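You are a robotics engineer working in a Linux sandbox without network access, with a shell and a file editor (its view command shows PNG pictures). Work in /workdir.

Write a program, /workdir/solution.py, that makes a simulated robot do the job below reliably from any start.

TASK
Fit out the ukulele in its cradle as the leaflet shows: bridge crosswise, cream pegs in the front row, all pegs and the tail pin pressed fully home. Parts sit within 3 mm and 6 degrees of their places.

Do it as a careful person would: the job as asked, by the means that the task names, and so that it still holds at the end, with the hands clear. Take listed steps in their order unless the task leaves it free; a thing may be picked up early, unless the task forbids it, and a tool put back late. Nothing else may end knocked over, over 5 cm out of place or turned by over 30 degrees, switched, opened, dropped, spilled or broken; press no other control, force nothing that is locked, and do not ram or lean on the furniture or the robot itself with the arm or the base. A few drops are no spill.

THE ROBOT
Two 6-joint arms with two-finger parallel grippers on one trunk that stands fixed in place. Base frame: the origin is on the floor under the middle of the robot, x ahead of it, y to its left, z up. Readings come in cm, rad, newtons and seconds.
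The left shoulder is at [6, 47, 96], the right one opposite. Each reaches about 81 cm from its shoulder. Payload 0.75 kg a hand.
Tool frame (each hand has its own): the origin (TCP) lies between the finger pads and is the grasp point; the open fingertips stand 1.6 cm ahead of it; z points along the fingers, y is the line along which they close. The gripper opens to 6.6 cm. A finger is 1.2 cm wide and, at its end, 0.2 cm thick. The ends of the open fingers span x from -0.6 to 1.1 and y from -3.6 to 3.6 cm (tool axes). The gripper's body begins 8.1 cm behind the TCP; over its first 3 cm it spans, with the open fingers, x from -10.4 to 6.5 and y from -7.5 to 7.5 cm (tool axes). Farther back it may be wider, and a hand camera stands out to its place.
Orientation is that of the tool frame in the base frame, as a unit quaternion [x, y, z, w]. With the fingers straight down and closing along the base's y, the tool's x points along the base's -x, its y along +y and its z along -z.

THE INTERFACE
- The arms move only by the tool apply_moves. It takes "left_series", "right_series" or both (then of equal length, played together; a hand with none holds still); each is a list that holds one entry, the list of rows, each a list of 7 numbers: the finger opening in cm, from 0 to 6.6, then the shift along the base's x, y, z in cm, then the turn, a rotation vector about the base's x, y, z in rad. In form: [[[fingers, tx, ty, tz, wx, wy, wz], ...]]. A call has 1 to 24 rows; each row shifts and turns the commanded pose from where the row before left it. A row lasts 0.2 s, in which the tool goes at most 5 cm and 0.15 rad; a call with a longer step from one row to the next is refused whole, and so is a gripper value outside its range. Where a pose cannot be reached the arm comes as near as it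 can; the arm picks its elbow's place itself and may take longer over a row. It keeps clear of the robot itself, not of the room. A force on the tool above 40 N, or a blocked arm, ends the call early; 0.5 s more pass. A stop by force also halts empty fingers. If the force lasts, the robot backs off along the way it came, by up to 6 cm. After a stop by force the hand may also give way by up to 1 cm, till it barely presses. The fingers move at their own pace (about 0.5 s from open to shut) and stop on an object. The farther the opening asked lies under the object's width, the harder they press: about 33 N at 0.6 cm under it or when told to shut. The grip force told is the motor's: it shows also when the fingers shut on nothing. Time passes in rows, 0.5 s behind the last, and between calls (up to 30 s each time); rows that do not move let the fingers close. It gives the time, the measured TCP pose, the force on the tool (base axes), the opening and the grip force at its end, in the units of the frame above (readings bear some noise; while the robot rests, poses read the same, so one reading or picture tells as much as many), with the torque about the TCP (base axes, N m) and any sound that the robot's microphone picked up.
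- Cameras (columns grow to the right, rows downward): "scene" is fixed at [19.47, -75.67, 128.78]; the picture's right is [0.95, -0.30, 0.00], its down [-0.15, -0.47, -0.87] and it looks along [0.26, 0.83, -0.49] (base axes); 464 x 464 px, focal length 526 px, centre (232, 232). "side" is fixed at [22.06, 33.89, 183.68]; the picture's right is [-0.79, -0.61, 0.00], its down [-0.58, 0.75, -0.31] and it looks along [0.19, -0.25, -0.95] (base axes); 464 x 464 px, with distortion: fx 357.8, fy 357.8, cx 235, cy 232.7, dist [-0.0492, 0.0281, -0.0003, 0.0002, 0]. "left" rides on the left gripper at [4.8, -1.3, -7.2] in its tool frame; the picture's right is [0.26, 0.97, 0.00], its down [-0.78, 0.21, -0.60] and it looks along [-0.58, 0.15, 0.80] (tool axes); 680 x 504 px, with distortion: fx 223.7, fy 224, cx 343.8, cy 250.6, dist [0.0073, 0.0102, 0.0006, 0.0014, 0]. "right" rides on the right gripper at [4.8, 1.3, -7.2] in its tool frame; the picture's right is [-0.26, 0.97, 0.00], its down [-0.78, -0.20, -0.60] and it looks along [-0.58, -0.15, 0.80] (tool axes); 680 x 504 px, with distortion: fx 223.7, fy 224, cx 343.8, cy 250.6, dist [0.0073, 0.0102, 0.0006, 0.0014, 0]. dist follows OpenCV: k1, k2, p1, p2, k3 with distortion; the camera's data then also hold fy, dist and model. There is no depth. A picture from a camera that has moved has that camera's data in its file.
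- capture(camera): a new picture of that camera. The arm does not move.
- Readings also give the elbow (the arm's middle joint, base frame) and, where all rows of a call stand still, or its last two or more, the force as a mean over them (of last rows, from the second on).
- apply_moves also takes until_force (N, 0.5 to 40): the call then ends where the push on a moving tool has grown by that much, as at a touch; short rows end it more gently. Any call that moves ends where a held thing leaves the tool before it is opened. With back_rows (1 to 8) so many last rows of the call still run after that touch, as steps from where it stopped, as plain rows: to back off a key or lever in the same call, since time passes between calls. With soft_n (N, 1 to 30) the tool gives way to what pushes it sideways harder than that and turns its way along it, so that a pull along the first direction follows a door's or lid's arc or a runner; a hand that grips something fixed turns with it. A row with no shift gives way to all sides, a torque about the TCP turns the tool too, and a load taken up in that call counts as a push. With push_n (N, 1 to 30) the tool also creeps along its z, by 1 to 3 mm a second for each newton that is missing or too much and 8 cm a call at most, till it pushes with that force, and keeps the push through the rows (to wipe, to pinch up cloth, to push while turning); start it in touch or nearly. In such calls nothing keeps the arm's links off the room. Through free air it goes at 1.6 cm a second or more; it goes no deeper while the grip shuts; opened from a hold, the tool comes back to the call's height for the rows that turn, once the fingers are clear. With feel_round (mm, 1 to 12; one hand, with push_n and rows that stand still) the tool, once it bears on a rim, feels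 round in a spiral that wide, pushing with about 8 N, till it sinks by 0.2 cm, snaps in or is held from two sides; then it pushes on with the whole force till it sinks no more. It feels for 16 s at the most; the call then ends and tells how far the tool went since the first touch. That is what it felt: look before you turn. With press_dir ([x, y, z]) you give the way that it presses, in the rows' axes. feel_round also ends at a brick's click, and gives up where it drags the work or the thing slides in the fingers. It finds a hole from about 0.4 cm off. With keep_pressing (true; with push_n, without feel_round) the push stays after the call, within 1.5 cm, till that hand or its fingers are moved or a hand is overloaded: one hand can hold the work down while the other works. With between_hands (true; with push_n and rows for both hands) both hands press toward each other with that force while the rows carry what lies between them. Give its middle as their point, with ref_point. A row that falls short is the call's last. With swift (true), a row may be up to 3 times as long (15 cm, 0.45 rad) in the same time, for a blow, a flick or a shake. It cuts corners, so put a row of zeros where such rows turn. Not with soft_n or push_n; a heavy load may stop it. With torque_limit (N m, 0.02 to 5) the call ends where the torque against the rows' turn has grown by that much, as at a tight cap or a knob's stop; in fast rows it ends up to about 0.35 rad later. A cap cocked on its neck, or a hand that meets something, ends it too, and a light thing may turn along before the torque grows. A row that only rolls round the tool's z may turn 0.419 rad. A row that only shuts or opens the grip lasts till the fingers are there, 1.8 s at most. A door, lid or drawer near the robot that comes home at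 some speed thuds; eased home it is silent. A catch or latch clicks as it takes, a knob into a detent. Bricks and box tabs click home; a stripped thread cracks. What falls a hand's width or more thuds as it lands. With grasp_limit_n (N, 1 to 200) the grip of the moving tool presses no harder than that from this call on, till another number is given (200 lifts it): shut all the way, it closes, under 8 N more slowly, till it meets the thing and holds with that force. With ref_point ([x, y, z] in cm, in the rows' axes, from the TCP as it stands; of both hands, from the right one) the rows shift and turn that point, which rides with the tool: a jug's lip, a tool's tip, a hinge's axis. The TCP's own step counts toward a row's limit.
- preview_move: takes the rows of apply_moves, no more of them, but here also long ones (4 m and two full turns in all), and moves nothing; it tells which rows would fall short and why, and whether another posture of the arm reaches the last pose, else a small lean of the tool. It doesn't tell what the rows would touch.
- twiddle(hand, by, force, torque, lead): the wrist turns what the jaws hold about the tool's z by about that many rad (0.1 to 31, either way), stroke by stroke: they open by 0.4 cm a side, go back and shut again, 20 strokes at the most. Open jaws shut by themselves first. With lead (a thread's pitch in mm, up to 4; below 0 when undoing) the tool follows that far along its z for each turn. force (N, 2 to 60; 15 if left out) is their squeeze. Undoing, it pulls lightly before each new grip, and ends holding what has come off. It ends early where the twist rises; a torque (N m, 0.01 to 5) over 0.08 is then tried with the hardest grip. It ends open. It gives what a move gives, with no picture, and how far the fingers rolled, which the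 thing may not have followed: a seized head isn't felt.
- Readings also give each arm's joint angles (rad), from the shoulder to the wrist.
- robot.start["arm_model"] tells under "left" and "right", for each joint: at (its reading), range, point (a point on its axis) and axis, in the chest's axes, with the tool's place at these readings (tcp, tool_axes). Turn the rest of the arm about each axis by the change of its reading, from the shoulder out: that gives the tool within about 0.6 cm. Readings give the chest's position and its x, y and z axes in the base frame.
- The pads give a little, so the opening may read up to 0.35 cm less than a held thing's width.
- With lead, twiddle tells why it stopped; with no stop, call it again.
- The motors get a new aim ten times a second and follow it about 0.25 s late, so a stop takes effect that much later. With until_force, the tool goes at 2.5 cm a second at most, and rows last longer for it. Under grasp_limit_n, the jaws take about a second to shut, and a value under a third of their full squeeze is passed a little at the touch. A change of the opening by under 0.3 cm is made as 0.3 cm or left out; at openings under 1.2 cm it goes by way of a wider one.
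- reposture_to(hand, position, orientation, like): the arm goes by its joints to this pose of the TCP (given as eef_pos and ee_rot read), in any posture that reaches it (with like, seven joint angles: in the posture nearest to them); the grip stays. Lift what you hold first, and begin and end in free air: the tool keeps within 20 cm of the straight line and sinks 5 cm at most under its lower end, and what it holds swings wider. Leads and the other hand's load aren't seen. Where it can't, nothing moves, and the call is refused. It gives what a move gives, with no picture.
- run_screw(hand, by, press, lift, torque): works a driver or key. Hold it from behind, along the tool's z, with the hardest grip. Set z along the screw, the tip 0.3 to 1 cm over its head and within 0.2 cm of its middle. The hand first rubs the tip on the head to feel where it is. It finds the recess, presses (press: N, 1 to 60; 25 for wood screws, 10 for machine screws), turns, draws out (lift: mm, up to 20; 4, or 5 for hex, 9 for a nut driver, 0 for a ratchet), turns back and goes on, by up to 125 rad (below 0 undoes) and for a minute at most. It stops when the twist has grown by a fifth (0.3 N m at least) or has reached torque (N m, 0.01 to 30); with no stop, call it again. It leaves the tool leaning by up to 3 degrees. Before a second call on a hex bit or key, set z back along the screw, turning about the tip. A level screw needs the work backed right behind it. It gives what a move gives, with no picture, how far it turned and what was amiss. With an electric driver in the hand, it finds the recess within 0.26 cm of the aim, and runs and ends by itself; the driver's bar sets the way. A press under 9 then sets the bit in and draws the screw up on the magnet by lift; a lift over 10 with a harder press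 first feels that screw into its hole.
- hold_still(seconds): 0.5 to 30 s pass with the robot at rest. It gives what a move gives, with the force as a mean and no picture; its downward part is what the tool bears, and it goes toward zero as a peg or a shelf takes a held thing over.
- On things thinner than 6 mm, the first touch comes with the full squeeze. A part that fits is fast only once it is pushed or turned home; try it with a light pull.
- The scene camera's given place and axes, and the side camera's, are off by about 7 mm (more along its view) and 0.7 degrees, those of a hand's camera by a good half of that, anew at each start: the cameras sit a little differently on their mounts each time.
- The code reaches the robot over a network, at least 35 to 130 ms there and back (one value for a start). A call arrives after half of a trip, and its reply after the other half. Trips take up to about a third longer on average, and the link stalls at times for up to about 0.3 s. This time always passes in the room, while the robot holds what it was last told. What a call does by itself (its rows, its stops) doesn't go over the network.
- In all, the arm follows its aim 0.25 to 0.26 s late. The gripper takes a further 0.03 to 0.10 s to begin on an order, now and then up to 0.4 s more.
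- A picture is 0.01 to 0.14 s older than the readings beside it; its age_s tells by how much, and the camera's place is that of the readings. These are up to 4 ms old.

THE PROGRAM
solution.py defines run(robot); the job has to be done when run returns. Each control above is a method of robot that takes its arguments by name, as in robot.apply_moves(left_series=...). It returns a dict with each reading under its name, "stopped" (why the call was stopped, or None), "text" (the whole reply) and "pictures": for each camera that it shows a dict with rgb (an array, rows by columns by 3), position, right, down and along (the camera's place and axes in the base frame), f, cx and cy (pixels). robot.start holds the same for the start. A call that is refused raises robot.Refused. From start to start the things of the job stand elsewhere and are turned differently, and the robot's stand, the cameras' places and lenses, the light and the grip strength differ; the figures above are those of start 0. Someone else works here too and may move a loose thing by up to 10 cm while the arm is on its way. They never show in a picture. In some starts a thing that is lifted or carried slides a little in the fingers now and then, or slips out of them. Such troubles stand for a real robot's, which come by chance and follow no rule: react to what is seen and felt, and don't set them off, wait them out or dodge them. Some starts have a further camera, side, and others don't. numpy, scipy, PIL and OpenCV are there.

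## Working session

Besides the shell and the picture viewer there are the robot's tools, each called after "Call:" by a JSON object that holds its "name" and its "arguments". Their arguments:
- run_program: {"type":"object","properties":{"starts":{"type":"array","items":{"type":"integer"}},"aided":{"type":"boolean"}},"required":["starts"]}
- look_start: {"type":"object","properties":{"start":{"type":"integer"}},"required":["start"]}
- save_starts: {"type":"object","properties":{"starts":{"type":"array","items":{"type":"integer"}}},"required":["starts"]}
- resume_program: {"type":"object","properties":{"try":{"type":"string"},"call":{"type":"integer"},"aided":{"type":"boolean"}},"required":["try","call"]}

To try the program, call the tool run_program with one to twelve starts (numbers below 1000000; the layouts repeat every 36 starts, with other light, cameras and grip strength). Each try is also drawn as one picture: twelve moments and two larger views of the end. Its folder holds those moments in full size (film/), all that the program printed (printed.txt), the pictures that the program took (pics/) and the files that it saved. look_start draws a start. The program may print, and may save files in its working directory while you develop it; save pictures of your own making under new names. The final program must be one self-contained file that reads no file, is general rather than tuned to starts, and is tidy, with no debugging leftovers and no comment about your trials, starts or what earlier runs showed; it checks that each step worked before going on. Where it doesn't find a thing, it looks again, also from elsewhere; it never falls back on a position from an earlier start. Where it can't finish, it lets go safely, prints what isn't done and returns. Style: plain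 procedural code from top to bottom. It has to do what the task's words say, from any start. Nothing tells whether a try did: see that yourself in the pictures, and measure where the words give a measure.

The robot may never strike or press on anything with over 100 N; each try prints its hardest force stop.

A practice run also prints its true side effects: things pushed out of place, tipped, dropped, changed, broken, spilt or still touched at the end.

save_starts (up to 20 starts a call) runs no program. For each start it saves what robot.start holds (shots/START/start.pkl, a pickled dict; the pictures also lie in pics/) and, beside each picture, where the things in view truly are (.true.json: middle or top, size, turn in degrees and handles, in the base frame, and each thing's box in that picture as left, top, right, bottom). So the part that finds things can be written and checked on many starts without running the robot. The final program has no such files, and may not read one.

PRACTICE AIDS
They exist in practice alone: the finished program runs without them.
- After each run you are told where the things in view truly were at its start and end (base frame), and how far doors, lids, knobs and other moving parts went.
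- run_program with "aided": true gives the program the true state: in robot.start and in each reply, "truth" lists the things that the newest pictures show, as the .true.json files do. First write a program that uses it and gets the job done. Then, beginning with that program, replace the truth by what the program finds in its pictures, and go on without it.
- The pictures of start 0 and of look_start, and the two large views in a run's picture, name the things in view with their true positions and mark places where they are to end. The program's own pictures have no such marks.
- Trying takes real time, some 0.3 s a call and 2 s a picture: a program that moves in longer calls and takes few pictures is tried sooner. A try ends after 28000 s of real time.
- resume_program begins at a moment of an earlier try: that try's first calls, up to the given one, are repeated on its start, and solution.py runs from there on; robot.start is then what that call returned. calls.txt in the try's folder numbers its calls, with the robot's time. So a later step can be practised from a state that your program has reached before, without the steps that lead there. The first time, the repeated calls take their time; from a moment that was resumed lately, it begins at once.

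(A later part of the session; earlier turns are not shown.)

```bash
cd /workdir && cat src/35_things* src/00_head*
```

```text
# ---------------------------------------------------------------- the things of the job (cm)

# The ukulele's frame: the middle of the sound hole on the top face, y toward the tail.
HALF_BODY = np.array([[1.31, 10.54], [2.92, 10.26], [4.39, 9.63], [5.78, 8.57], [6.83, 7.08], [7.68, 5.47], [8.14, 3.41],
                      [8.33, 1.2], [8.31, -1.02], [7.83, -3.04], [7.08, -5.52], [5.88, -8.11], [5.12, -10.37], [4.55, -12.34],
                      [3.43, -14.69], [2.36, -16.59], [2.2, -18.0], [2.11, -25.0], [2.11, -31.89], [2.78, -33.09],
                      [3.72, -34.65], [3.85, -37.0], [3.95, -41.0], [3.97, -44.61], [3.45, -45.83], [2.53, -46.48], [1.38, -46.9]])
TOP_HEIGHT = 3.8
TAIL_HOLE, NUT_SLOT, DOWELS = 8.3, -31.85, (-14.5, -27.5)
MEDALLION_PITS = [(2.7, -8.5), (-2.7, -8.5)]
PEG_ROWS, PEG_COLUMNS = {"black": 2.3, "cream": -2.3}, (-35.5, -38.5, -41.5, -44.5)
FINGERTIP = np.array([0.34, 0.0, 1.6])


def mirrored(half):
    return np.r_[half[::-1], half * [-1, 1]]


def ukulele_shape():
    edges = [marks(mirrored(HALF_BODY), -0.1, 4, "orange", "table", 0.3, -1), marks(mirrored(HALF_BODY), -2.5, 4, "orange", "any", 0.1, 1),
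             marks(circle(0.43, 0, TAIL_HOLE, 16), 0, 0.85, "ink", "orange"), marks(oblong(3.66, 0.87, 0, NUT_SLOT), 0, 0.85, "ink", "orange", 0.5),
             marks(circle(5.05, n=48), 0, 0.5, "any", "orange", 0.3, -1)]
    for k in range(36):
        angles, radii = (10 * k + np.array([-4.18, 0, 4.18])) * DEG, np.array([5.47, 6.59, 5.47])
        edges.append(marks(np.c_[radii * np.cos(angles), radii * np.sin(angles)], 0, 0.5, "ink", "orange", closed=False))
    edges += [marks(circle(0.435, x, y, 16), 0, 0.85, "ink", "orange") for x in PEG_ROWS.values() for y in PEG_COLUMNS]
    edges += [marks(circle(1.45, x, y), 0, 1.5, "any", "orange", 0.5, -1) for x, y in MEDALLION_PITS]
    solids = [prism(mirrored(HALF_BODY[a:b]) * [0.97, 1], -2.5, -0.1, "orange", 0) for a, b in ((15, 19), (0, 16), (18, 27))]
    solids += [prism(circle(4.6), -1, -0.09, "ink", 0)] + [lathe([(0.3, 0), (0.3, 0.66), (0.19, 0.9)], "cream", 1, 0, y) for y in DOWELS]
    return shape(solids, edges)


def fingers_shape(width):
    """The two fingers at that opening, in the tool's frame."""
    wedge = np.array([(0.84, 0, 1.6), (-0.165, 0, 1.6), (0.84, 0.18, 1.6), (-0.165, 0.18, 1.6), (1.9, 0.55, -3.75), (1.9, 2.55, -3.75),
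                      (-2.69, 0.71, -5.45), (-2.69, 2.85, -5.45), (1.57, 0.7, -5.45), (1.57, 2.5, -5.45)])
    bulge = [(1.8, -3.75), (2.32, -4.27), (2.58, -4.85), (2.45, -5.45), (1.8, -5.85), (1.8, -9), (-2.8, -9), (-2.8, -5.3), (-0.3, -3.8)]
    root = np.array([(x, y, z) for x, z in bulge for y in (0.15 - 0.1 * z, 3.1)])
    return shape([solid(points * [1, side, 1] + [0, side * width / 2, 0], "black", weight)
                  for side in (-1, 1) for points, weight in ((wedge, 1), (root, 0))])


def peg_shape(paint):
    return shape([lathe([(0.3, 0), (0.4, 0.15), (0.4, 1.35)], paint, 0.2), lathe([(0.68, 1.35), (0.68, 1.56)], paint), lathe([(0.36, 1.56), (0.36, 2.39)], paint),
                  lathe([(0.64, 2.39), (0.8, 2.54), (0.8, 3.62), (0.58, 3.9)], paint)])


def pin_shape():
    return shape([lathe([(0.3, 0), (0.4, 0.15), (0.4, 1.35)], "brass", 0.3), lathe([(0.75, 1.35), (0.75, 1.57)], "brass", 0.6),
                  lathe([(0.45, 1.57), (0.9, 1.96), (0.9, 2.87), (0.6, 3.18)], "brass")],
                 [marks(circle(radius), z, 0.8, "brass", "brass", 0.6, wall) for radius, z, wall in ((0.6, 3.18, 0), (0.9, 2.87, 1), (0.9, 1.96, 1))], 0.82)


def medallion_shape():
    angles = np.arange(7, 18) * np.pi / 6
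    petal = np.c_[0.72 + 0.45 * np.cos(angles), 0.26 * np.sin(angles)]
    return shape([prism(circle(0.9), 1.3, 1.401, "petal", 0), lathe([(1.4, 0), (1.4, 1.2), (1.23, 1.4)], "shell", 0.5)],
                 [marks(petal @ about(2, k * np.pi / 3)[:2, :2], 1.4, 0.5, "petal", closed=False) for k in range(6)])


def soundboard_shape():
    return shape([prism(oblong(5.4, 1.8), 0.6, 1.8, "brown", 1.5), prism(circle(5, n=48), 0, 0.6, "wood", 0.7)],
                 [marks(oblong(4.47, 0.48), 1.8, 0.48, "ink", weight=0.5)])


def fretboard_shape():
    holes = [marks(circle(0.345, 0, y, 12), 0.8, 0.69, "any", "brown", 2) for y in (6.65, -6.35)]
    frets = [21.47 - 31.72 * 2 ** (-k / 12) for k in (1, *range(3, 13), 14, 15)]
    sides = [marks(np.array([[-1.9, y - side * 0.07], [1.9, y - side * 0.07]])[::-side], 0.82, 0.3, "brown", weight=0.3, closed=False)
             for y in frets for side in (-1, 1)]
    return shape([prism(oblong(4.2, 20.4), 0, 0.8, "brown")], holes + sides)


def rack_shape():
    return shape([prism(oblong(9.43, 23.9), 0, 1.75, "wood")])


def block_shape():
    return shape([prism(oblong(6, 10), 0, 1.0, "wood")], [marks(oblong(3.65, 0.9, 0, y), 1.0, 0.9, "any", "wood", 0.2) for y in (-3, 3)])


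def leaflet_shape():
    """The room behind the ukulele in which the leaflet leans back."""
    return shape([solid([(x, y, z - TOP_HEIGHT) for x, z in ((10, 0), (24, 27), (45, 27), (45, 0)) for y in (-56, 14)], "any", 0)])


def across(axis, width, heights, drawback=0.0):
    return [(np.array([0, 0, z]), np.eye(3)["xy".index(axis)], width, drawback + 0.3 * k) for k, z in enumerate(heights)]


# What is known of each kind of thing:
#   form, raised     its shape, and how far over the table it rests
#   tries            how often to try to fit that shape to a picture
#   lies, slant      the ways it can lie (turn about x, and the turn about z after which it looks the same), and how unevenly
#   pinches          where to take it (point, closing direction, width, drawback)
#   alike            the step between turns that fit its seat alike
#   foot, depth      the points that go into its seat, and how deep
#   slotted          whether that seat is a slot, on whose end it may ride
#   lookout          from where to look at the seat before the part hides it
#   cants, lead      by how many degrees to dip its far side along x and y, and how far short of the seat to land it
#   bearing          how far below to aim while it bears on the rim
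#   entry, home      from what depth on it is caught, and how near the bottom it counts as home
#   pushes, presses  the forces (and rockings) with which to push it in from the grip, and those with which to press it from above
#   holds            where the ukulele is to be held down meanwhile
LOOSE_FIT = dict(depth=0.6, bearing=0.1, entry=0.06, home=0.27, slotted=False, pushes=(), presses=(6, 10))
PUSH_FIT = dict(lies=[(0, 15), (83, 360), (180, 15)], alike=15, foot=at_height(circle(0.3, n=8), 0), depth=1.35, cants=[(0, 0)], lead=(0, 0),
                bearing=0.5, entry=0.2, home=-np.inf, slotted=False, pushes=((7, ()), (14, (-1.2, 1.0))), presses=(19, 22, 25, 22, 25, 28, 22, 25, 28, 30))
KINDS = {
    "ukulele": dict(form=ukulele_shape(), lies=[(0, 360)], raised=TOP_HEIGHT - 2.5, tries=18),
    "rack": dict(form=rack_shape(), lies=[(0, 180)]),
    "block": dict(form=block_shape(), lies=[(0, 180)]),
    "soundboard": dict(LOOSE_FIT, form=soundboard_shape(), lies=[(0, 180)], alike=180, foot=at_height(circle(5), 0), cants=[(1.8, 1.8)], lead=(0.25, 0.25),
                       pinches=across("y", 1.8, [1.1]) + across("x", 5.4, [1.1], 2.0)),
    "fretboard": dict(LOOSE_FIT, form=fretboard_shape(), lies=[(0, 180)], alike=360, raised=0.4, slant=(0.4, 3, 10), lookout=(-4.5, 0, 0),
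                      foot=np.array([[0, 6.65, 0], [0, -6.35, 0]]), depth=0.9, cants=[(0, 0), (-5, 0), (-10, 0)], lead=(0.03, 0.03), bearing=0.4, entry=0.19,
                      pinches=[(np.array([0, y, 0.4]), np.eye(3)[0], 4.2, (y / 6) ** 2) for y in range(-8, 9, 2)]),
    "nut": dict(LOOSE_FIT, form=shape([prism(oblong(3.6, 0.8), 0, 1.8, "ebony")]), lies=[(0, 180), (90, 180)], alike=180,
                foot=at_height(oblong(3.6, 0.8), 0), cants=[(4, 4)], lead=(0.4, 0.13), slotted=True,
                pinches=across("y", 0.8, [1.1, 1.35, 1.55, 1.7]) + across("x", 3.6, [1.1, 1.4], 0.6)),
    "saddle": dict(LOOSE_FIT, form=shape([prism(oblong(4.4, 0.4), 0, 1.9, "cream")]), lies=[(0, 180), (90, 180)], alike=180,
                   foot=at_height(oblong(4.4, 0.4), 0), cants=[(3.5, 6)], lead=(0.4, 0.12), slotted=True,
                   pinches=across("y", 0.4, [1.2]) + across("x", 4.4, [1.2], 0.6)),
    "medallion": dict(LOOSE_FIT, form=medallion_shape(), lies=[(0, 60), (90, 360), (180, 15)], alike=15, foot=at_height(circle(1.4), 0), cants=[(6, 6)], lead=(0.25, 0.25),
                      pinches=across("x", 2.8, [0.85])),
    "tail pin": dict(PUSH_FIT, form=pin_shape(), pinches=across("x", 1.8, [2.2]), holds=[np.array([0, -40, 0])]),
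    "cream peg": dict(PUSH_FIT, form=peg_shape("cream"), pinches=across("x", 1.6, [2.75])),
    "black peg": dict(PUSH_FIT, form=peg_shape("ebony"), pinches=across("x", 1.6, [2.75])),
}


def is_round(part):
    return part["alike"] <= 15


"""Fits out the Tahitian ukulele in its cradle, in the order of the leaflet."""
import cv2
import numpy as np
from scipy.spatial import ConvexHull
from scipy.spatial.transform import Rotation
```

```bash
cd /workdir && cat src/40_scene* src/50_arm*
```

```text
# ---------------------------------------------------------------- where things are, and how well that is known
# Each thing (the table and the hands too) has a pose on what carries it. One covariance spans them all.

TABLE_HEIGHT = 74.0
# By how much a thing's height (cm) and its turns about x and y (degrees) may differ from those of a way it can lie.
LEVEL, TUMBLED, LEANING = (0.02, 0.2, 0.2), (0.15, 5, 20), (0.5, 16, 16)
MAP_CORNER, MAP_SIZE, MAP_STEP = np.array([15.0, -75.0]), (425, 750), 0.2


def add_thing(world, name, **facts):
    count = len(world["cov"])
    world["cov"] = np.pad(world["cov"], (0, 6))
    world["things"][name] = dict(name=name, slot=slice(count, count + 6), on=None, local=None, **facts)
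    return world["things"][name]


def place_of(thing):
    return thing["local"] if thing["on"] is None else place_of(thing["on"]) @ thing["local"]


def known(thing):
    return thing["local"] is not None and (thing["on"] is None or known(thing["on"]))


def carrier_axes(thing):
    return np.kron(np.eye(2), np.eye(3) if thing["on"] is None else place_of(thing["on"])[:3, :3])


def loosen(world, thing, cov):
    axes = carrier_axes(thing)
    world["cov"][thing["slot"], thing["slot"]] += axes.T @ cov @ axes


def put(world, thing, T, cov, on=None):
    thing.update(on=on, local=T if on is None else inv(place_of(on)) @ T)
    world["cov"][thing["slot"], :] = world["cov"][:, thing["slot"]] = 0
    loosen(world, thing, cov)


def sway(world, thing, point):
    """How a point that rides with the thing is twisted by errors in all the poses."""
    rates = np.zeros((6, len(world["cov"])))
    while thing is not None:
        arm = np.eye(6)
        arm[:3, 3:] = -skew(point - place_of(thing)[:3, 3])
        rates[:, thing["slot"]] = arm @ carrier_axes(thing)
        thing = thing["on"]
    return rates


def around_it(world, *but):
    return [(t["form"], place_of(t)) for t in world["things"].values() if "form" in t and known(t) and not any(t is b for b in but)]


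def in_the_way(world, view, thing):
    return around_it(world, thing) + [(view["fingers"], place_of(view["arm"]))]


def doubt_of(world, view, thing):
    point = place_of(thing)[:3, 3]
    rates = sway(world, thing, point) - sway(world, view["arm"], point)
    return rates, rates @ world["cov"] @ rates.T + spread(0.005, 0.02)


def sighting(world, view, thing, slack=0, start=None, tries=3):
    return fit(view, thing["form"], place_of(thing), doubt_of(world, view, thing)[1] + slack, in_the_way(world, view, thing), start, tries)


def locate(world, view, thing, least=0.5, slack=None, start=None, loose=None):
    """Fits a thing where it is expected, or within a slack (its own, or that of what is loose) if it fits much better there.
    If it is found, corrects its pose, the hand's, and all that hangs on them."""
    if not known(thing):
        return False
    found, loose = sighting(world, view, thing, start=start), loose or thing
    if slack is not None and found["share"] < 0.8:
        moved = sighting(world, view, thing, lever(slack, place_of(thing)[:3, 3] - place_of(loose)[:3, 3]), tries=thing.get("tries", 3))
        if merit(moved) > 1.35 * merit(found) and moved["share"] > least:
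            loosen(world, loose, slack)
            found = moved
    if found["share"] < least - 0.1 * (found["count"] > 150) or found["count"] < 12:
        return False
    rates, cov = doubt_of(world, view, thing)
    seen = inv(view["pose"]) @ found["pose"]
    gain = world["cov"] @ rates.T @ np.linalg.inv(cov)
    world["cov"] -= gain @ (cov - found["cov"]) @ gain.T
    for _ in range(3):
        step = gain @ twist_to(place_of(thing), view["pose"] @ seen)
        for other in filter(known, world["things"].values()):
            other["local"] = twisted(other["local"], step[other["slot"]])
        view["pose"] = place_of(view["arm"]) @ view["arm"]["mount"]
    return True


def cells(points):
    return np.clip(np.round((points[..., :2] - MAP_CORNER) / MAP_STEP).astype(int), 0, np.array(MAP_SIZE) - 1)


def cell_points(stride=1):
    return np.stack(np.meshgrid(*(np.arange(0, n, stride) for n in MAP_SIZE), indexing="ij"), -1) * MAP_STEP + MAP_CORNER


def height_map(world, *but):
    """The height of the table and of what stands on it, seen from above."""
    heights, points = np.full(MAP_SIZE, place_of(world["things"]["table"])[2, 3], np.float32), cell_points()
    placed, ukulele = around_it(world, *but), world["things"]["ukulele"]
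    for form, T in placed + ([(leaflet_shape(), place_of(ukulele))] if known(ukulele) else []):
        for piece in form["solids"]:
            corners = cells(carry(T, piece["points"]))
            (x0, y0), (x1, y1) = corners.min(0), corners.max(0) + 1
            normals = piece["planes"][:, :3] @ T[:3, :3].T
            normals[np.abs(normals[:, 2]) < 1e-6, 2] = 1e-6
            z = -(points[x0:x1, y0:y1] @ normals[:, :2].T + piece["planes"][:, 3] - normals @ T[:3, 3]) / normals[:, 2]
            top, bottom = z[..., normals[:, 2] > 0].min(-1), z[..., normals[:, 2] < 0].max(-1)
            heights[x0:x1, y0:y1] = np.maximum(heights[x0:x1, y0:y1], np.where(top > bottom, top, 0))
    return heights


def under(grid, points):
    where = cells(points)
    return grid[where[..., 0], where[..., 1]]


def corners_of(form):
    return np.vstack([piece["points"] for piece in form["solids"]])


def lying(thing, degrees):
    """The thing turned about x and set down, with the middle of its first piece over the origin."""
    T = spin("x", degrees)
    middle = carry(T, thing["form"]["solids"][0]["middle"])
    return shifted(T, [-middle[0], -middle[1], thing.get("raised", 0) - carry(T, corners_of(thing["form"]))[:, 2].min()])


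def probes_of(form, T):
    """Points on top of a shape with their paints, and points just outside it at its foot and at its top."""
    corners, dice = carry(T, corners_of(form)), np.random.default_rng(0)
    gap = 0.5 + 0.03 * np.ptp(corners[:, :2], axis=0).max()
    points = dice.uniform(corners[:, :2].min(0) - gap, corners[:, :2].max(0) + gap, (900, 2))
    above = pose([0, 0, 500], about(0, np.pi))
    depth, paints = cast(np.c_[points * [1, -1] / 500, np.ones(len(points))], pieces_of(dict(pose=above), [(form, T)]))
    on = np.isfinite(depth)
    away = np.linalg.norm(points[:, None] - points[on], axis=-1).min(1)
    ring = points[(away > 0.6 * gap) & (away < 1.2 * gap)][:40]
    rows = np.concatenate([np.flatnonzero(on & (paints == paint))[:40] for paint in np.unique(paints[on])])
    return np.c_[points, 500 - depth][rows], paints[rows], [at_height(ring, z) for z in (corners[:, 2].min(), corners[:, 2].max())]


def ground_in(view, others):
    """Where the picture shows the table, or other things that are known to stand there."""
    covered = np.zeros(view["rgb"].shape[:2], np.float32)
    for piece, T in pieces_of(view, others):
        points = carry(T, piece["points"])
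        if points[:, 2].min() > 0.5:
            cv2.fillConvexPoly(covered, cv2.convexHull(to_pixels(view, flatten(points)).clip(-2000, 2000).astype(np.int32)), 0.7)
    return np.maximum(paint_map(view, PAINT["table"]), covered)


def guesses(world, view, thing, heights):
    """Poses at which the picture has the thing's paints and the ground round them, the likeliest few for each way it can lie."""
    others, best = in_the_way(world, view, thing), []
    first = thing["form"]["solids"][0]
    size = np.ptp(corners_of(thing["form"])[:, :2], axis=0).max()
    spots = cell_points(2 + int(size / 12)).reshape(-1, 2)
    spots = np.c_[spots, under(heights, spots)]
    spots = spots[spots[:, 2] < heights.min() + (7 if "hand" in thing else 1)]
    ground, bare = ground_in(view, others), paint_map(view, PAINT["table"])
    for tip, period in thing["lies"][:None if world["begun"] else 1]:
        base, paint = lying(thing, tip), thing["form"]["solids"][-1 if tip else 0]["paint"]
        shows = cv2.dilate(paint_map(view, paint, 1.5), np.ones((9, 9))) * (1 - bare) > 0.3
        middles = spots + carry(base, first["middle"])
        pixels, ahead = project(view, middles), carry(inv(view["pose"]), middles)
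        rows = np.flatnonzero(in_frame(view, pixels) & (ahead[:, 2] > 3) & (np.linalg.norm(ahead, axis=1) < np.minimum(45 + size, 3 * (view["pose"][2, 3] - middles[:, 2]))))
        rows = rows[shows[tuple(pixels[rows].round().astype(int).T[::-1])]]
        depth, cover = cast(ahead[rows] / ahead[rows, 2:], pieces_of(view, others))
        rows = rows[depth > ahead[rows, 2] + np.where(cover == paint, 5, 0)][:30000]
        if not len(rows):
            continue
        clear = lookup(ground, project(view, spots[rows, None] + at_height(circle(min(size / 2 + 1, 8), n=12), 0))).mean(1)
        rows = np.random.default_rng(0).permutation(rows[clear >= min(0.5, clear.max() - 0.2)])[:1200]
        (inner, paints, outer), found, most = probes_of(thing["form"], base), [], len(best) + 5
        for yaw in np.arange(-period / 2, period / 2, np.clip(300 / size, 5, 20)):
            R = spin("z", yaw)
            inside = project(view, spots[rows, None] + carry(R, inner))
            outside = [project(view, spots[rows, None] + carry(R, ring)) for ring in outer]
            score = sum(lookup(paint_map(view, p), inside[:, paints == p], cv2.BORDER_CONSTANT).sum(1) for p in set(paints)) / len(paints)
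            score += np.maximum(*(lookup(ground, ring) for ring in outside)).mean(1) - lookup(bare, inside).mean(1)
            found += [(score[k], shifted(R @ base, spots[rows[k]])) for k in np.argsort(-score)[:12]]
        for score, T in sorted(found, key=lambda pair: -pair[0]):
            apart = (twist_to(T, other) for other in best)
            if score > 0.8 and len(best) < most and all(np.linalg.norm(d[:3]) > 1 + size / 25 or np.linalg.norm(d[3:]) > 0.7 for d in apart):
                best.append(T)
    return best


def worth(thing, found):
    """The share of a thing's edges that were found, marked down if they are few for its size."""
    return found["share"] * min(found["count"] / max(30, 5 * np.ptp(corners_of(thing["form"]), axis=0).max()), 1)


def standing_out(view, form, T):
    """By how much more the picture has a shape's paints just inside its outline than outside it. Naught if the fingers hide much of it."""
    s, whole = (edge_samples(view, [(shape(form["solids"]), T)], others) for others in ([(view["fingers"], place_of(view["arm"]))], ()))
    if len(s["pixels"]) <= 0.6 * len(whole["pixels"]):
        return 0.0
    sides = np.array([s["pixels"] + gap * s["outward"] for gap in (-2, 5)])
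    inside, outside = sum(lookup(paint_map(view, p), sides[:, s["inside"] == p]).sum(1) for p in set(s["inside"]))
    return (inside - outside) / len(s["pixels"])


def search(world, view, thing, least=0.65):
    """Looks for a thing anywhere in the picture: resting flat or in its seat, or, if that fits much worse, leaning or on its head."""
    table, best = world["things"]["table"], None
    heights = height_map(world, thing, *(part for part in world["parts"] if np.ptp(corners_of(part["form"])) < 6))
    rough, tried = 0.4 + np.ptp(corners_of(thing["form"])) / 40, guesses(world, view, thing, heights)
    if "hand" in thing:
        tried += list(twins(thing, place_of(thing["host"]) @ thing["seat"])[:4])
    for leaning in (False, True)[:1 + ("hand" in thing)]:
        for T in tried if least < 0.9 else ():
            slant = LEANING if leaning else thing.get("slant", TUMBLED if 45 < lean(T) < 135 and is_round(thing) else LEVEL)
            camera = sway(world, table, T[:3, 3]) - sway(world, view["arm"], T[:3, 3])
            cov = spread([rough, rough, slant[0]], [*slant[1:], 10], about(2, heading(T) * DEG)) + camera @ world["cov"] @ camera.T
            found = fit(view, thing["form"], T, cov, in_the_way(world, view, thing), tries=1)
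            if 0.35 < found["share"] < 0.75:
                found = fit(view, thing["form"], T, cov, in_the_way(world, view, thing))
            middle = carry(found["pose"], thing["form"]["solids"][0]["middle"])
            score = worth(thing, found) - 0.25 * (lean(T) > 135) - max(0.5 - standing_out(view, thing["form"], found["pose"]), 0)
            if score > least and under(heights, middle) < max(middle[2], under(heights, T[:3, 3]) + 0.1):
                best, least = (T, found["pose"], slant), score
        least += 0.12
    return best is not None and settle_on(world, view, thing, *best)


def settle_on(world, view, thing, guess, seen, slant):
    """Enters a thing that rests on its support like the guess and shows in the picture at the pose seen."""
    T = twisted(guess, twist_to(guess, seen) * [1, 1, 0, 0, 0, 1])
    put(world, thing, T, spread([5, 5, slant[0]], [*slant[1:], 30], about(2, heading(T) * DEG)), world["things"]["table"])
    return locate(world, view, thing, start=seen)


def in_plain_view(world, view, thing):
    shown = [len(edge_samples(view, [(thing["form"], place_of(thing))], others, 2.5)["pixels"]) for others in (in_the_way(world, view, thing), ())]
    return shown[0] > max(30, 0.6 * shown[1]) and in_frame(view, project(view, place_of(thing)[:3, 3]), 25)


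def vacated(view, thing):
    """Whether the picture shows the bare table where the thing should be."""
    middles = carry(place_of(thing), [piece["middle"] for piece in thing["form"]["solids"]])
    return lookup(paint_map(view, PAINT["table"], 1.5), project(view, middles)[None]).mean() > 0.5


def review(world, view, thing):
    """Checks a thing's place against the picture, and searches the picture for it if it is unknown or not where it was."""
    there = worth(thing, sighting(world, view, thing)) if known(thing) else 0
    if there < 0.7 and (not known(thing) or in_plain_view(world, view, thing)):
        if search(world, view, thing, max(0.65, there + 0.12)):
            return True
        if there < 0.5 and known(thing) and vacated(view, thing):
            thing["local"] = None
    return locate(world, view, thing)


# ---------------------------------------------------------------- the arms
# A joint rests short of its aim by its sag and friction. That lag is learnt for either way of moving and added to the aim.

LAGS = np.array([[0, -1.1, -0.5, 0, 0, 0], [0.11, 1.05, 0.45, 0.15, 0.25, 0.14]]).T * DEG
LAG_DOUBT = np.array([[0.1, 0.4, 0.4, 0.15, 0.2, 0.15], [0.05, 0.25, 0.15, 0.08, 0.1, 0.08]]).T * DEG
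LAG_SCATTER = np.array([0.1, 0.16, 0.19, 0.14, 0.18, 0.16]) * DEG
LAG_DRIFT = np.array([0.01, 0.05, 0.06, 0.04, 0.06, 0.05]) * DEG
STIFFNESS = np.array([100, 265, 300, 40, 75, 15]) * 100.0
WIDE_OPEN = 6.6
LEAST_BEND = 0.4
WAIST, SHOULDER, PITCH, ROLL = FINE_JOINTS = [0, 1, 4, 5]


def camera_pose(picture):
    u, _, v = np.linalg.svd(np.array([picture["right"], picture["down"], picture["along"]]).T)
    return pose(picture["position"], u @ v)


def add_arm(world, hand):
    start = world["robot"].start
    links, q = links_of(start, hand), np.array(start[hand + "_joint angles"])[TURNING]
    mount = inv(tool_at(links, q)) @ camera_pose(start["pictures"][hand])
    arm = add_thing(world, hand, links=links, q=q, aim=q, lags=LAGS.copy(), lag_cov=LAG_DOUBT[..., None] ** 2 * np.eye(2), opening=WIDE_OPEN,
                    width=start[hand + "_width"], mount=mount, told_mount=mount, looked_from=q, astray=True)
    put(world, arm, tool_at(links, q), spread(0.5, 3))
    return arm


def misreading(arm):
    return twist_to(tool_at(arm["links"], arm["q"]), arm["local"])


def as_read(arm, T):
    """What the arm reads when its tool is truly at T (one pose or a stack)."""
    error, T = misreading(arm), np.array(T)
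    T[..., :3, 3] -= error[:3]
    T[..., :3, :3] = turn(-error[3:]) @ T[..., :3, :3]
    return T


def note_joints(arm, q):
    arm.update(local=twisted(tool_at(arm["links"], q), misreading(arm)), q=q)


def note(world, reply):
    """Takes in a reply. The tool's place is read more finely than the joints, and so refines them."""
    for arm in world["arms"]:
        q = np.array(reply[arm["name"] + "_joint angles"])[TURNING]
        T, points, axes = skeleton(arm["links"], q)
        note_joints(arm, q + np.linalg.pinv(np.cross(axes, T[:3, 3] - points).T, 0.1) @ (reply[arm["name"] + "_eef_pos"] - T[:3, 3]))
        arm["width"] = reply[arm["name"] + "_width"]
    world["heard"] += str(reply.get("heard"))


def lag_terms(arm, q, way):
    """What sag and friction count for in the lags of joints that have moved that way. The shoulder's grow with the reach."""
    reach = np.linalg.norm((tool_at(arm["links"], q)[:3, 3] - arm["links"]["shoulder"])[:2])
    return np.c_[np.ones(6), way] * np.array([1, reach / 50, 1, 1, 1, 1])[:, None]


def learn_lags(arm, way):
    terms = lag_terms(arm, arm["q"], way)
    for j in np.flatnonzero(way):
        cov, miss = arm["lag_cov"][j], arm["aim"][j] - arm["q"][j] - terms[j] @ arm["lags"][j]
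        gain = cov @ terms[j] / max(terms[j] @ cov @ terms[j] + LAG_SCATTER[j] ** 2, abs(miss) * LAG_SCATTER[j] / 2)
        arm["lags"][j] += gain * miss
        cov -= np.outer(gain, terms[j] @ cov)


def send(world, arm, aims, **options):
    """Plays joint aims, a row each. True if they all ran."""
    rows = []
    for aim in aims:
        step = twist_to(tool_at(arm["links"], arm["aim"]), tool_at(arm["links"], aim))
        count = int(max(np.linalg.norm(step[:3]) / 4.8, np.linalg.norm(step[3:]) / 0.14)) + 1
        rows += [[float(arm["opening"]), *(step / count).tolist()]] * count
        arm["aim"] = aim
    for first in range(0, len(rows), 24):
        reply = world["robot"].apply_moves(**{arm["name"] + "_series": [rows[first:first + 24]]}, **options)
        note(world, reply)
        if reply["stopped"] or any("out of reach" in key for key in reply):
            for other in world["arms"]:
                other.update(aim=other["q"] + (lag_terms(other, other["q"], [0, -0.7, -0.7, 0, 0, 0]) * other["lags"]).sum(1), astray=True)
            return False
    return True


def bearing_down(arm, newtons):
    """How far the aim has to lie beyond the joints for the fingertips to press straight down with that force."""
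    T, points, axes = skeleton(arm["links"], arm["q"])
    return np.cross(axes, carry(T, FINGERTIP) - points) @ (-newtons * UP) / STIFFNESS


def follow(world, arm, path, free=True, newtons=0):
    """Takes the joints along a path, ending with that push, for which the shoulder is never aimed upward.
    In free air the lags are learnt from where the joints come to rest."""
    last, run, aims = arm["q"], np.zeros(6), []
    for k, q in enumerate(path):
        step = (q - last) * (np.abs(q - last) > 0.05 * DEG)
        last, run = last + step, step + run * (step * run >= 0)
        way = np.sign(run)
        if newtons:
            way[SHOULDER] = max(way[SHOULDER], 0)
        lag = (lag_terms(arm, q, way) * arm["lags"]).sum(1)
        aims += [] if aims else [arm["q"] + lag]
        aims.append(q + lag + bearing_down(arm, newtons * (k + 1) / len(path)))
    arm["lag_cov"][:, 0, 0] += LAG_DRIFT ** 2 * np.linalg.norm(np.abs(np.diff([arm["q"], *path], axis=0)).sum(0)) / DEG
    ran = send(world, arm, aims + aims[-1:])
    if ran and free and not arm["astray"]:
        learn_lags(arm, np.sign(run) * (np.abs(run) > 0.3 * DEG))
    return ran


def relax(world, arm):
    """Takes the push off whatever the hand bears on."""
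    if not arm["astray"]:
        follow(world, arm, [arm["q"]], free=False)


def path_through(arm, goals, pace):
    """Joint angles along straight lines through true poses of the tool, eased at each of them."""
    links, path = arm["links"], [arm["q"]]
    for goal in goals:
        a, b = path[-1], joints_for(links, as_read(arm, goal))
        A, B = tool_at(links, a), tool_at(links, b)
        count = 1 + int(np.ceil(1.5 * max(np.linalg.norm(B[:3, 3] - A[:3, 3]) / pace, np.abs(b - a).max() / 0.12)))
        for share in np.arange(1, count + 1) / count:
            share = share * share * (3 - 2 * share)
            path.append(joints_for(links, pose(A[:3, 3] + share * (B[:3, 3] - A[:3, 3]), tool_at(links, a + share * (b - a))[:3, :3])))
    return [within_reach(links, q, LEAST_BEND) for q in path[1:]]


def move(world, arm, *goals, pace=3.5, free=True, newtons=0):
    return follow(world, arm, path_through(arm, goals, pace), free, newtons)


def steer(world, arm, goal, within, free=True):
    """Moves till the readings have the tool at the goal."""
    for _ in range(4):
        if not move(world, arm, goal, pace=1.0, free=free) or np.linalg.norm(arm["local"][:3, 3] - goal[:3, 3]) < within:
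            break


def regain(world, arm):
    """After a stop the commanded pose is unknown: sets it anew, in free air."""
    for _ in range(3):
        if not arm["astray"]:
            return
        aim = within_reach(arm["links"], joints_for(arm["links"], shifted(tool_at(arm["links"], arm["q"]), 1.5 * UP)), 0.6)
        T = tool_at(arm["links"], aim)
        try:
            note(world, world["robot"].reposture_to(hand=arm["name"], position=T[:3, 3].tolist(), like=np.insert(aim, 2, 0).tolist(),
                                                    orientation=Rotation.from_matrix(T[:3, :3]).as_quat().tolist()))
            arm.update(aim=aim, astray=False)
        except world["robot"].Refused:
            send(world, arm, [aim + [0, -0.15, 0.2, 0, 0, 0]])


def fingers_to(world, arm, opening):
    arm["opening"] = float(np.clip(opening, 0, WIDE_OPEN))
    return send(world, arm, [arm["aim"]] * 3)


def look(world, arm):
    """A picture of the hand's camera, by which the hand is placed against the ukulele if that shows."""
    picture = world["robot"].capture(camera=arm["name"])["pictures"][arm["name"]]
    note_joints(arm, joints_for(arm["links"], camera_pose(picture) @ inv(arm["told_mount"])))
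    gone = twist_to(tool_at(arm["links"], arm["looked_from"]), tool_at(arm["links"], arm["q"]))
    far = np.linalg.norm(gone[:3]) + 8 * np.linalg.norm(gone[3:])
    loosen(world, arm, spread(min(0.05 + 0.025 * far, 0.5), min(0.15 + 0.07 * far, 1.5)))
    arm["looked_from"] = arm["q"]
    view = dict(read_picture(picture), arm=arm, pose=arm["local"] @ arm["mount"], fingers=fingers_shape(arm["width"]))
    if arm["mount"] is arm["told_mount"]:
        find_mount(world, view)
    arm["placed"] = locate(world, view, world["things"]["ukulele"], 0.55, spread(0.7, 2.5), loose=arm)
    return view


def find_mount(world, view):
    """Places the camera on its hand by the fingers in its picture."""
    arm = view["arm"]
    found = fit(dict(view, pose=arm["told_mount"]), view["fingers"], np.eye(4), lever(spread(0.35, 0.4), -arm["told_mount"][:3, 3]))
    if found["share"] > 0.7:
        arm["mount"] = inv(found["pose"]) @ arm["told_mount"]
        view["pose"] = arm["local"] @ arm["mount"]
        loosen(world, arm, spread(0.4, 0.4))


def pointing(arm, x, y, z, tilt, swing=0.5):
    """The tool at a place, leaning by that many degrees: straight ahead (swing 0), or away from its shoulder (swing 1)."""
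    bearing = np.arctan2(*(np.array([x, y]) - arm["links"]["shoulder"][:2])[::-1])
    return pose([x, y, z], about(2, swing * bearing) @ about(1, (180 - tilt) * DEG))
```

```bash
cd /workdir && cat src/60_plan* src/70_survey* src/80_job*
```

```text
# ---------------------------------------------------------------- choosing hand, grip and way

AWKWARD, HOPELESS = 12.0, 50.0
FINGER_ROOM = 0.5


def gripper_points(opening):
    """Points on the gripper in the tool's frame, and the room that each needs below it."""
    fingers = [(x, side * (opening / 2 + share * (0.18 + 0.44 * back)), 1.6 - back) for back in (0, 0.5, 1.2, 2.2, 3.5, 5, 7)
               for x in np.linspace(-0.165 - 0.36 * back, 0.84 + 0.2 * back, 3 + int(back)) for share in (0, 1) for side in (-1, 1)]
    body = [(x, y, z) for x in np.linspace(-10.4, 6.5, 9) for y in np.linspace(-7.5, 7.5, 8) for z in (-8.1, -15)]
    points = np.array(fingers + body)
    return points, 0.12 * (1.6 - points[:, 2])


def widened(heights, by):
    size = 2 * int(round(by / MAP_STEP)) + 1
    return cv2.dilate(heights, cv2.getStructuringElement(cv2.MORPH_ELLIPSE, (size, size)))


def headroom(heights, tools, points, room):
    """The least gap under the points of each of a stack of tools."""
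    placed = np.einsum("nij,kj->nki", tools[:, :3, :3], points) + tools[:, None, :3, 3]
    return (placed[..., 2] - under(heights, placed) - room).min(1)


def strain(arm, tools):
    """How awkward each of a stack of tool poses is for the arm."""
    wrist = tools[..., 0, 3] - arm["links"]["hand"] * tools[..., 0, 2]
    total = np.maximum((23 - wrist) / 1.5, 0) ** 2 + HOPELESS * (wrist < 19)
    for q in (joints_for(arm["links"], tools), joints_for(arm["links"], as_read(arm, tools))):
        inside = np.minimum(q - arm["links"]["limits"][:, 0], arm["links"]["limits"][:, 1] - q).min(-1)
        excess = [(0.95 - q[..., 2]) / 0.3, (0.6 - q[..., 2]) / 0.08, (0.7 - q[..., 4]) / 0.3, (0.3 - q[..., 4]) / 0.04, (np.abs(q[..., 3]) - 0.7) / 0.7,
                  (np.abs(q[..., 3]) - 1.4) / 0.1, (np.abs(q[..., 5]) - 1.2) / 1.5, (0.2 - inside) / 0.05]
        total = total + sum(np.maximum(e, 0) ** 2 for e in excess) / 2 + HOPELESS * ((q[..., 2] < 0.3) | (q[..., 4] < 0.2))
    return total


def grips_of(part, tumbled):
    """Poses of the tool in the part's frame, the width that each pinches, and its drawback.
    The fingers had better reach past the axis of a round part, which they would else squeeze away."""
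    grips = []
    for point, closing, width, drawback in part["pinches"]:
        for y in (closing, -closing):
            for tilt in range(-180, 180, 5) if tumbled else range(-60, 61, 5):
                axes = turn(-y * tilt * DEG) @ np.c_[np.cross(y, -UP), y, -UP]
                past = 0.35 * is_round(part) * axes[:, 2] * [1, 1, 0]
                grips.append((pose(point + past - axes @ FINGERTIP, axes), width, drawback))
                if is_round(part):
                    grips.append((pose(point - axes @ FINGERTIP, axes), width, drawback + 0.1 + 25 * past @ past))
    return [np.array(column) for column in zip(*grips)]


def twins(part, T):
    return np.array([T @ spin("z", degrees) for degrees in range(0, 360, part["alike"])])


def grip_costs(arm, grips, poses, heights, spare):
    """The cost of each grip on a part at each pose, with the fingers that much wider open than the part."""
    tools = poses[:, None] @ grips[0]
    tilt, skewed = np.arcsin(np.clip(-tools[..., 2, 0], -1, 1)) / DEG, np.abs(tools[..., 2, 1])
    excess = [(tilt - 12) / 42, (12 - tilt) / 25, (tilt - 35) / 17, (-20 - tilt) / 3, (skewed - 0.12) / 0.2]
    costs = strain(arm, tools) + sum(np.maximum(e, 0) ** 2 for e in excess) + HOPELESS * ((tools[..., 2, 2] > -0.45) | (skewed > 0.4))
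    for width in np.unique(grips[1]):
        rows = (costs < HOPELESS) & (grips[1] == width)
        for by, gap in ((0.2, 0.0), (0.6, 0.2)) if rows.any() else ():
            room = headroom(widened(heights, by), tools[rows], *gripper_points(min(width + spare, WIDE_OPEN)))
            costs[rows] += np.minimum((np.maximum(gap - room, 0) / 0.1) ** 2, 2 * HOPELESS if gap == 0 else 1.5)
    return costs


def outward(arm, T):
    return unit((T[:3, 3] - arm["links"]["shoulder"]) * [1, 1, 0])


def far_side(arm, part, seat):
    """From a seat's middle toward its edge or corner that is farthest from the shoulder, in the seat's axes."""
    way = outward(arm, seat) @ seat[:3, :3]
    return (way if is_round(part) else np.sign(way)) * [1, 1, 0]


def canted(arm, part, seat, cant, points):
    """The part at its seat with its far side dipped by the cant, raised till the lowest of the points is level with the seat."""
    T = pose(axes=turn(np.cross(UP, far_side(arm, part, seat) * [*cant, 0]) * DEG))
    return seat @ shifted(T, -carry(T, points)[:, 2].min() * UP)


def seatings(arm, part):
    """The ways in which an arm may bring a part into its seat."""
    return [dict(pose=canted(arm, part, seat, cant, corners_of(part["form"])), cant=cant, drawback=1.5 * k)
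            for seat in twins(part, place_of(part["host"]) @ part["seat"] @ pose((0.05 if part["slotted"] else 0.25) * UP))
            for k, cant in enumerate(part["cants"])]


def goal_costs(arm, grips, goals, heights):
    costs = grip_costs(arm, grips, np.array([goal["pose"] for goal in goals]), heights, FINGER_ROOM)
    return costs + [[goal["drawback"]] for goal in goals]


def plan_transfer(world, part, goals=None, start=None):
    """The best hand and grip to take the part from where it is, or from the start, to its seat or to one of the goals.
    Grips that were tried before cost more."""
    heights, starts, plans = height_map(world, part), twins(part, place_of(part) if start is None else start), []
    grips = grips_of(part, lean(starts[0]) > 45)
    for arm in world["arms"]:
        ends = goals or seatings(arm, part)
        picks, places = grip_costs(arm, grips, starts, heights, 2 * FINGER_ROOM), goal_costs(arm, grips, ends, heights)
        for tool in part["tried"]:
            picks += np.exp(-((starts[:, None] @ grips[0] - tool)[..., :3, :3] ** 2).sum((-1, -2)) / 0.15)
        total = picks.min(0) + places.min(0) + grips[2]
        k = total.argmin()
        plans.append(dict(arm=arm, grip=grips[0][k], width=grips[1][k], cost=total[k], start=starts[picks[:, k].argmin()],
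                          goal=ends[places[:, k].argmin()]["pose"]))
    return min(plans, key=lambda plan: plan["cost"])


def best_goal(world, part, goals):
    """The goal that suits the grip in which the part is held."""
    grips = inv(part["local"])[None], np.array([part["pinched"]])
    return goals[goal_costs(part["hand"], grips, goals, height_map(world, part)).argmin()]


def reach_for(arms, point):
    """The arm that best puts its fingertips on a point, and the most upright pose in which it does so with ease."""
    tilts, options = np.arange(0, 55, 5), []
    for arm in arms:
        tools = np.array([pointing(arm, *point, tilt, 1) @ pose(-FINGERTIP) for tilt in tilts])
        costs = strain(arm, tools) + (tilts / 25) ** 2
        options.append((costs.min(), arm, tools[costs.argmin()]))
    return min(options, key=lambda option: option[0])[1:]


def travel(world, arm, goal, load=None):
    """Takes the hand to the goal, as high over the things as it and its load need."""
    regain(world, arm)
    points, room = gripper_points(arm["width"])
    if load is not None:
        corners = carry(load["local"], corners_of(load["form"]))
        points, room = np.r_[points, corners], np.r_[room, np.zeros(len(corners))]
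    heights, here, best = widened(height_map(world, load), 1.5), arm["local"], None
    for level in max(here[2, 3], goal[2, 3]) + np.array([0, 2, 4, 7, 11, 16]):
        way = [shifted(T, (level - T[2, 3]) * UP) for T in (here, goal)]
        path = path_through(dict(arm, q=joints_for(arm["links"], as_read(arm, way[0])), local=way[0]), way[1:], 1.5)
        tools = np.array([twisted(tool_at(arm["links"], q), misreading(arm)) for q in path])
        gap = min(headroom(heights, tools, points, room).min(), 1.5)
        if best is None or gap > best[0] + 0.1:
            best = gap, [T for T, end in zip(way, (here, goal)) if level - end[2, 3] > 0.5]
        if gap >= 1.5:
            break
    return move(world, arm, *best[1], goal)


# ---------------------------------------------------------------- finding the things

# Places (x, y, z, tilt) from which a hand's camera takes in the table.
STATIONS = {"left": [(48, 10, 98, 15), (42, 5, 96, 0), (44, 36, 98, 0), (52, 36, 98, 25), (34, 28, 96, 0)],
            "right": [(48, -10, 98, 15), (42, -5, 96, 0), (44, -36, 98, 0), (52, -30, 98, 20), (34, -24, 96, 0)]}
PARKED = {"left": (36, 46, 102, 0), "right": (36, -46, 102, 0)}


def park(world, arm):
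    if not arm.get("parked"):
        travel(world, arm, pointing(arm, *PARKED[arm["name"]]))
        arm["parked"] = True


def call_up(world, arm):
    """Gives an arm the table to itself."""
    for other in world["arms"]:
        if other is not arm:
            park(world, other)
    if arm.get("parked"):
        arm.update(parked=False, astray=True)


def stock(world, view, holder):
    """Enters what stands in a holder, which is turned whichever way round the picture bears out. A part that was taken out may lie elsewhere."""
    parts = [part for part in world["parts"] if part.get("kept", [None])[0] is holder and not known(part)]
    fingers = [(view["fingers"], place_of(view["arm"]))]
    ways = [holder["local"] @ spin("z", degrees) for degrees in (0, 180)]
    shares = np.array([[fit(view, part["form"], place_of(holder["on"]) @ way @ part["kept"][1], spread(0.2, 1), fingers, tries=1)["share"]
                        for part in parts] for way in ways])
    best = shares.sum(1).argmax()
    whole = in_frame(view, project(view, carry(place_of(holder), corners_of(holder["form"]))), -10).all()
    if shares[best].sum() > (0.3 if whole else 0.5) * len(parts) + 0.15:
        holder.update(local=ways[best], stocked=True)
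        for part, share in zip(parts, shares[best]):
            if share > 0.6 or "hand" not in part:
                put(world, part, place_of(holder) @ part["kept"][1], lever(spread([0.04, 0.04, 0.02], [1.5, 1.5, 5]), -1.3 * UP), holder)
        for part, share in zip(parts, shares[best]):
            if "hand" in part:
                search(world, view, part, max(0.65, share + 0.1))


def unstock(world, holder):
    holder.update(stocked=False, local=None)
    for part in world["parts"]:
        if part["on"] is holder:
            part.update(on=None, local=None)


def take_stock(world, view):
    """Checks or finds all that stands free on the table."""
    for thing in world["things"].values():
        if "form" not in thing or "done" in thing or thing.get("stocked") or thing["name"] == "ukulele" and view["arm"]["placed"]:
            continue
        if thing["name"] in ("rack", "block"):
            if search(world, view, thing):
                stock(world, view, thing)
        elif "kept" not in thing or "hand" in thing and thing["on"] is not thing["kept"][0]:
            review(world, view, thing)


def survey(world, enough, jitter=0.0):
    """Looks over the table from one station after another till there is enough."""
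    for arm in world["arms"]:
        for k, (x, y, z, tilt) in enumerate(STATIONS[arm["name"]]):
            if enough(arm, k):
                break
            call_up(world, arm)
            travel(world, arm, pointing(arm, x + jitter, y + 2 * jitter, z - abs(jitter), tilt))
            take_stock(world, look(world, arm))


def set_up(robot):
    """The world before anything is seen: the table, the hands, and the parts with their seats, in the leaflet's order."""
    world = dict(robot=robot, things={}, cov=np.zeros((0, 0)), parts=[], heard="", begun=False)
    put(world, add_thing(world, "table"), pose([50, 0, TABLE_HEIGHT]), spread([0, 0, 0.5], 0))
    world["arms"] = [add_arm(world, hand) for hand in ("left", "right")]
    ukulele, rack, block = (add_thing(world, name, **KINDS[name]) for name in ("ukulele", "rack", "block"))

    def add_part(name, kind, host, place, kept=None):
        part = add_thing(world, name, kind=kind, host=host, seat=pose(place), tried=[], **KINDS[kind])
        if kept:
            part["kept"] = kept[0], pose(kept[1])
        world["parts"].append(part)
        return part

    soundboard = add_part("soundboard", "soundboard", ukulele, (0, 0, -0.6))
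    add_part("fretboard", "fretboard", ukulele, (0, -21.15, 0))
    add_part("nut", "nut", ukulele, (0, NUT_SLOT, -0.6))
    add_part("saddle", "saddle", soundboard, (0, 0, 1.2), (block, (0, 3, 0.5)))
    add_part("tail pin", "tail pin", ukulele, (0, TAIL_HOLE, -1.35), (rack, (0, -10, 0.4)))
    for k, (x, y) in enumerate(MEDALLION_PITS):
        add_part(f"medallion {k + 1}", "medallion", ukulele, (x, y, -0.6))
    for colour, x in PEG_ROWS.items():
        for k, y in enumerate(PEG_COLUMNS):
            add_part(f"{colour} peg {k + 1}", f"{colour} peg", ukulele, (x, y, -1.35), (rack, (2.75 * np.sign(x), 10 - 5 * k, 0.4)))
    return world


# ---------------------------------------------------------------- the job


def missing(world):
    return [thing for thing in world["things"].values() if not known(thing)]


def find(world, part):
    """Looks for a part round where it last was, then over the whole table."""
    for dx, dy, height in ((0, 0, 9), (-4, 7, 12), (-4, -7, 12), (-9, 0, 16), (6, 0, 12)) if "last" in part else ():
        arm, tool = reach_for(world["arms"], np.r_[part["last"][:2] + [dx, dy], TABLE_HEIGHT + 3 + height])
        call_up(world, arm)
        arm["opening"] = WIDE_OPEN
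        travel(world, arm, tool)
        take_stock(world, look(world, arm))
        if known(part):
            return True
    for jitter in (0, 3, -3):
        survey(world, lambda arm, k: known(part), jitter)
    return known(part)


def choose_plan(world, part):
    """Straight to the seat, or by way of the table if no one grip will do."""
    plan = plan_transfer(world, part)
    if plan["cost"] > AWKWARD:
        relay = plan_relay(world, part)
        if relay["cost"] + AWKWARD / 2 < plan["cost"]:
            return relay
    return plan


def carry_out(world, part, plan):
    """One go at a plan, which ends with the hand empty. True if the part was let go in its seat."""
    arm, world["heard"] = plan["arm"], ""
    part["tried"].append(plan["start"] @ plan["grip"])
    picked = pick(world, part, plan)
    if picked and "relay" in plan:
        set_down(world, part, plan["relay"])
    elif picked and install(world, part):
        return True
    if held(part):
        put_aside(world, part)
    if part["on"] is arm:
        if not held(part):
            move(world, arm, shifted(arm["local"], 3 * UP), pace=1.0, free=False)
        part.update(last=place_of(part)[:3, 3], local=None, on=None)
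        fingers_to(world, arm, WIDE_OPEN)
    return False


def fit_part(world, part):
    """Takes a part to its seat, and starts anew when it goes astray. A push fit that is in its hole is never drawn out again."""
    for _ in range(12):
        lost = not known(part)
        if lost and not find(world, part):
            return False
        if lost and "hand" in part and in_seat(part):
            part["hand"] = overlook(world, part, 0)["arm"]
        else:
            plan = choose_plan(world, part)
            if plan["cost"] > HOPELESS:
                return False
            if not carry_out(world, part, plan):
                continue
        if make_sure(world, part):
            return True
        if part["pushes"] and known(part) and in_seat(part):
            return False
    return False


def run(robot):
    world = set_up(robot)
    for arm in world["arms"]:
        regain(world, arm)
    survey(world, lambda arm, k: k >= 3 and (arm["name"] == "left" or not missing(world)))
    world["begun"] = True
    for part in world["parts"]:
        host = part["host"]
        part["done"] = host.get("done", True) and fit_part(world, part)
        if part["done"] and "host" in host and not is_home(host):
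            host["done"] = fit_part(world, host)
    for arm in world["arms"]:
        park(world, arm)
    undone = [part["name"] for part in world["parts"] if not part["done"]]
    print("Not done: " + ", ".join(undone) if undone else "The ukulele is fitted out.")
```

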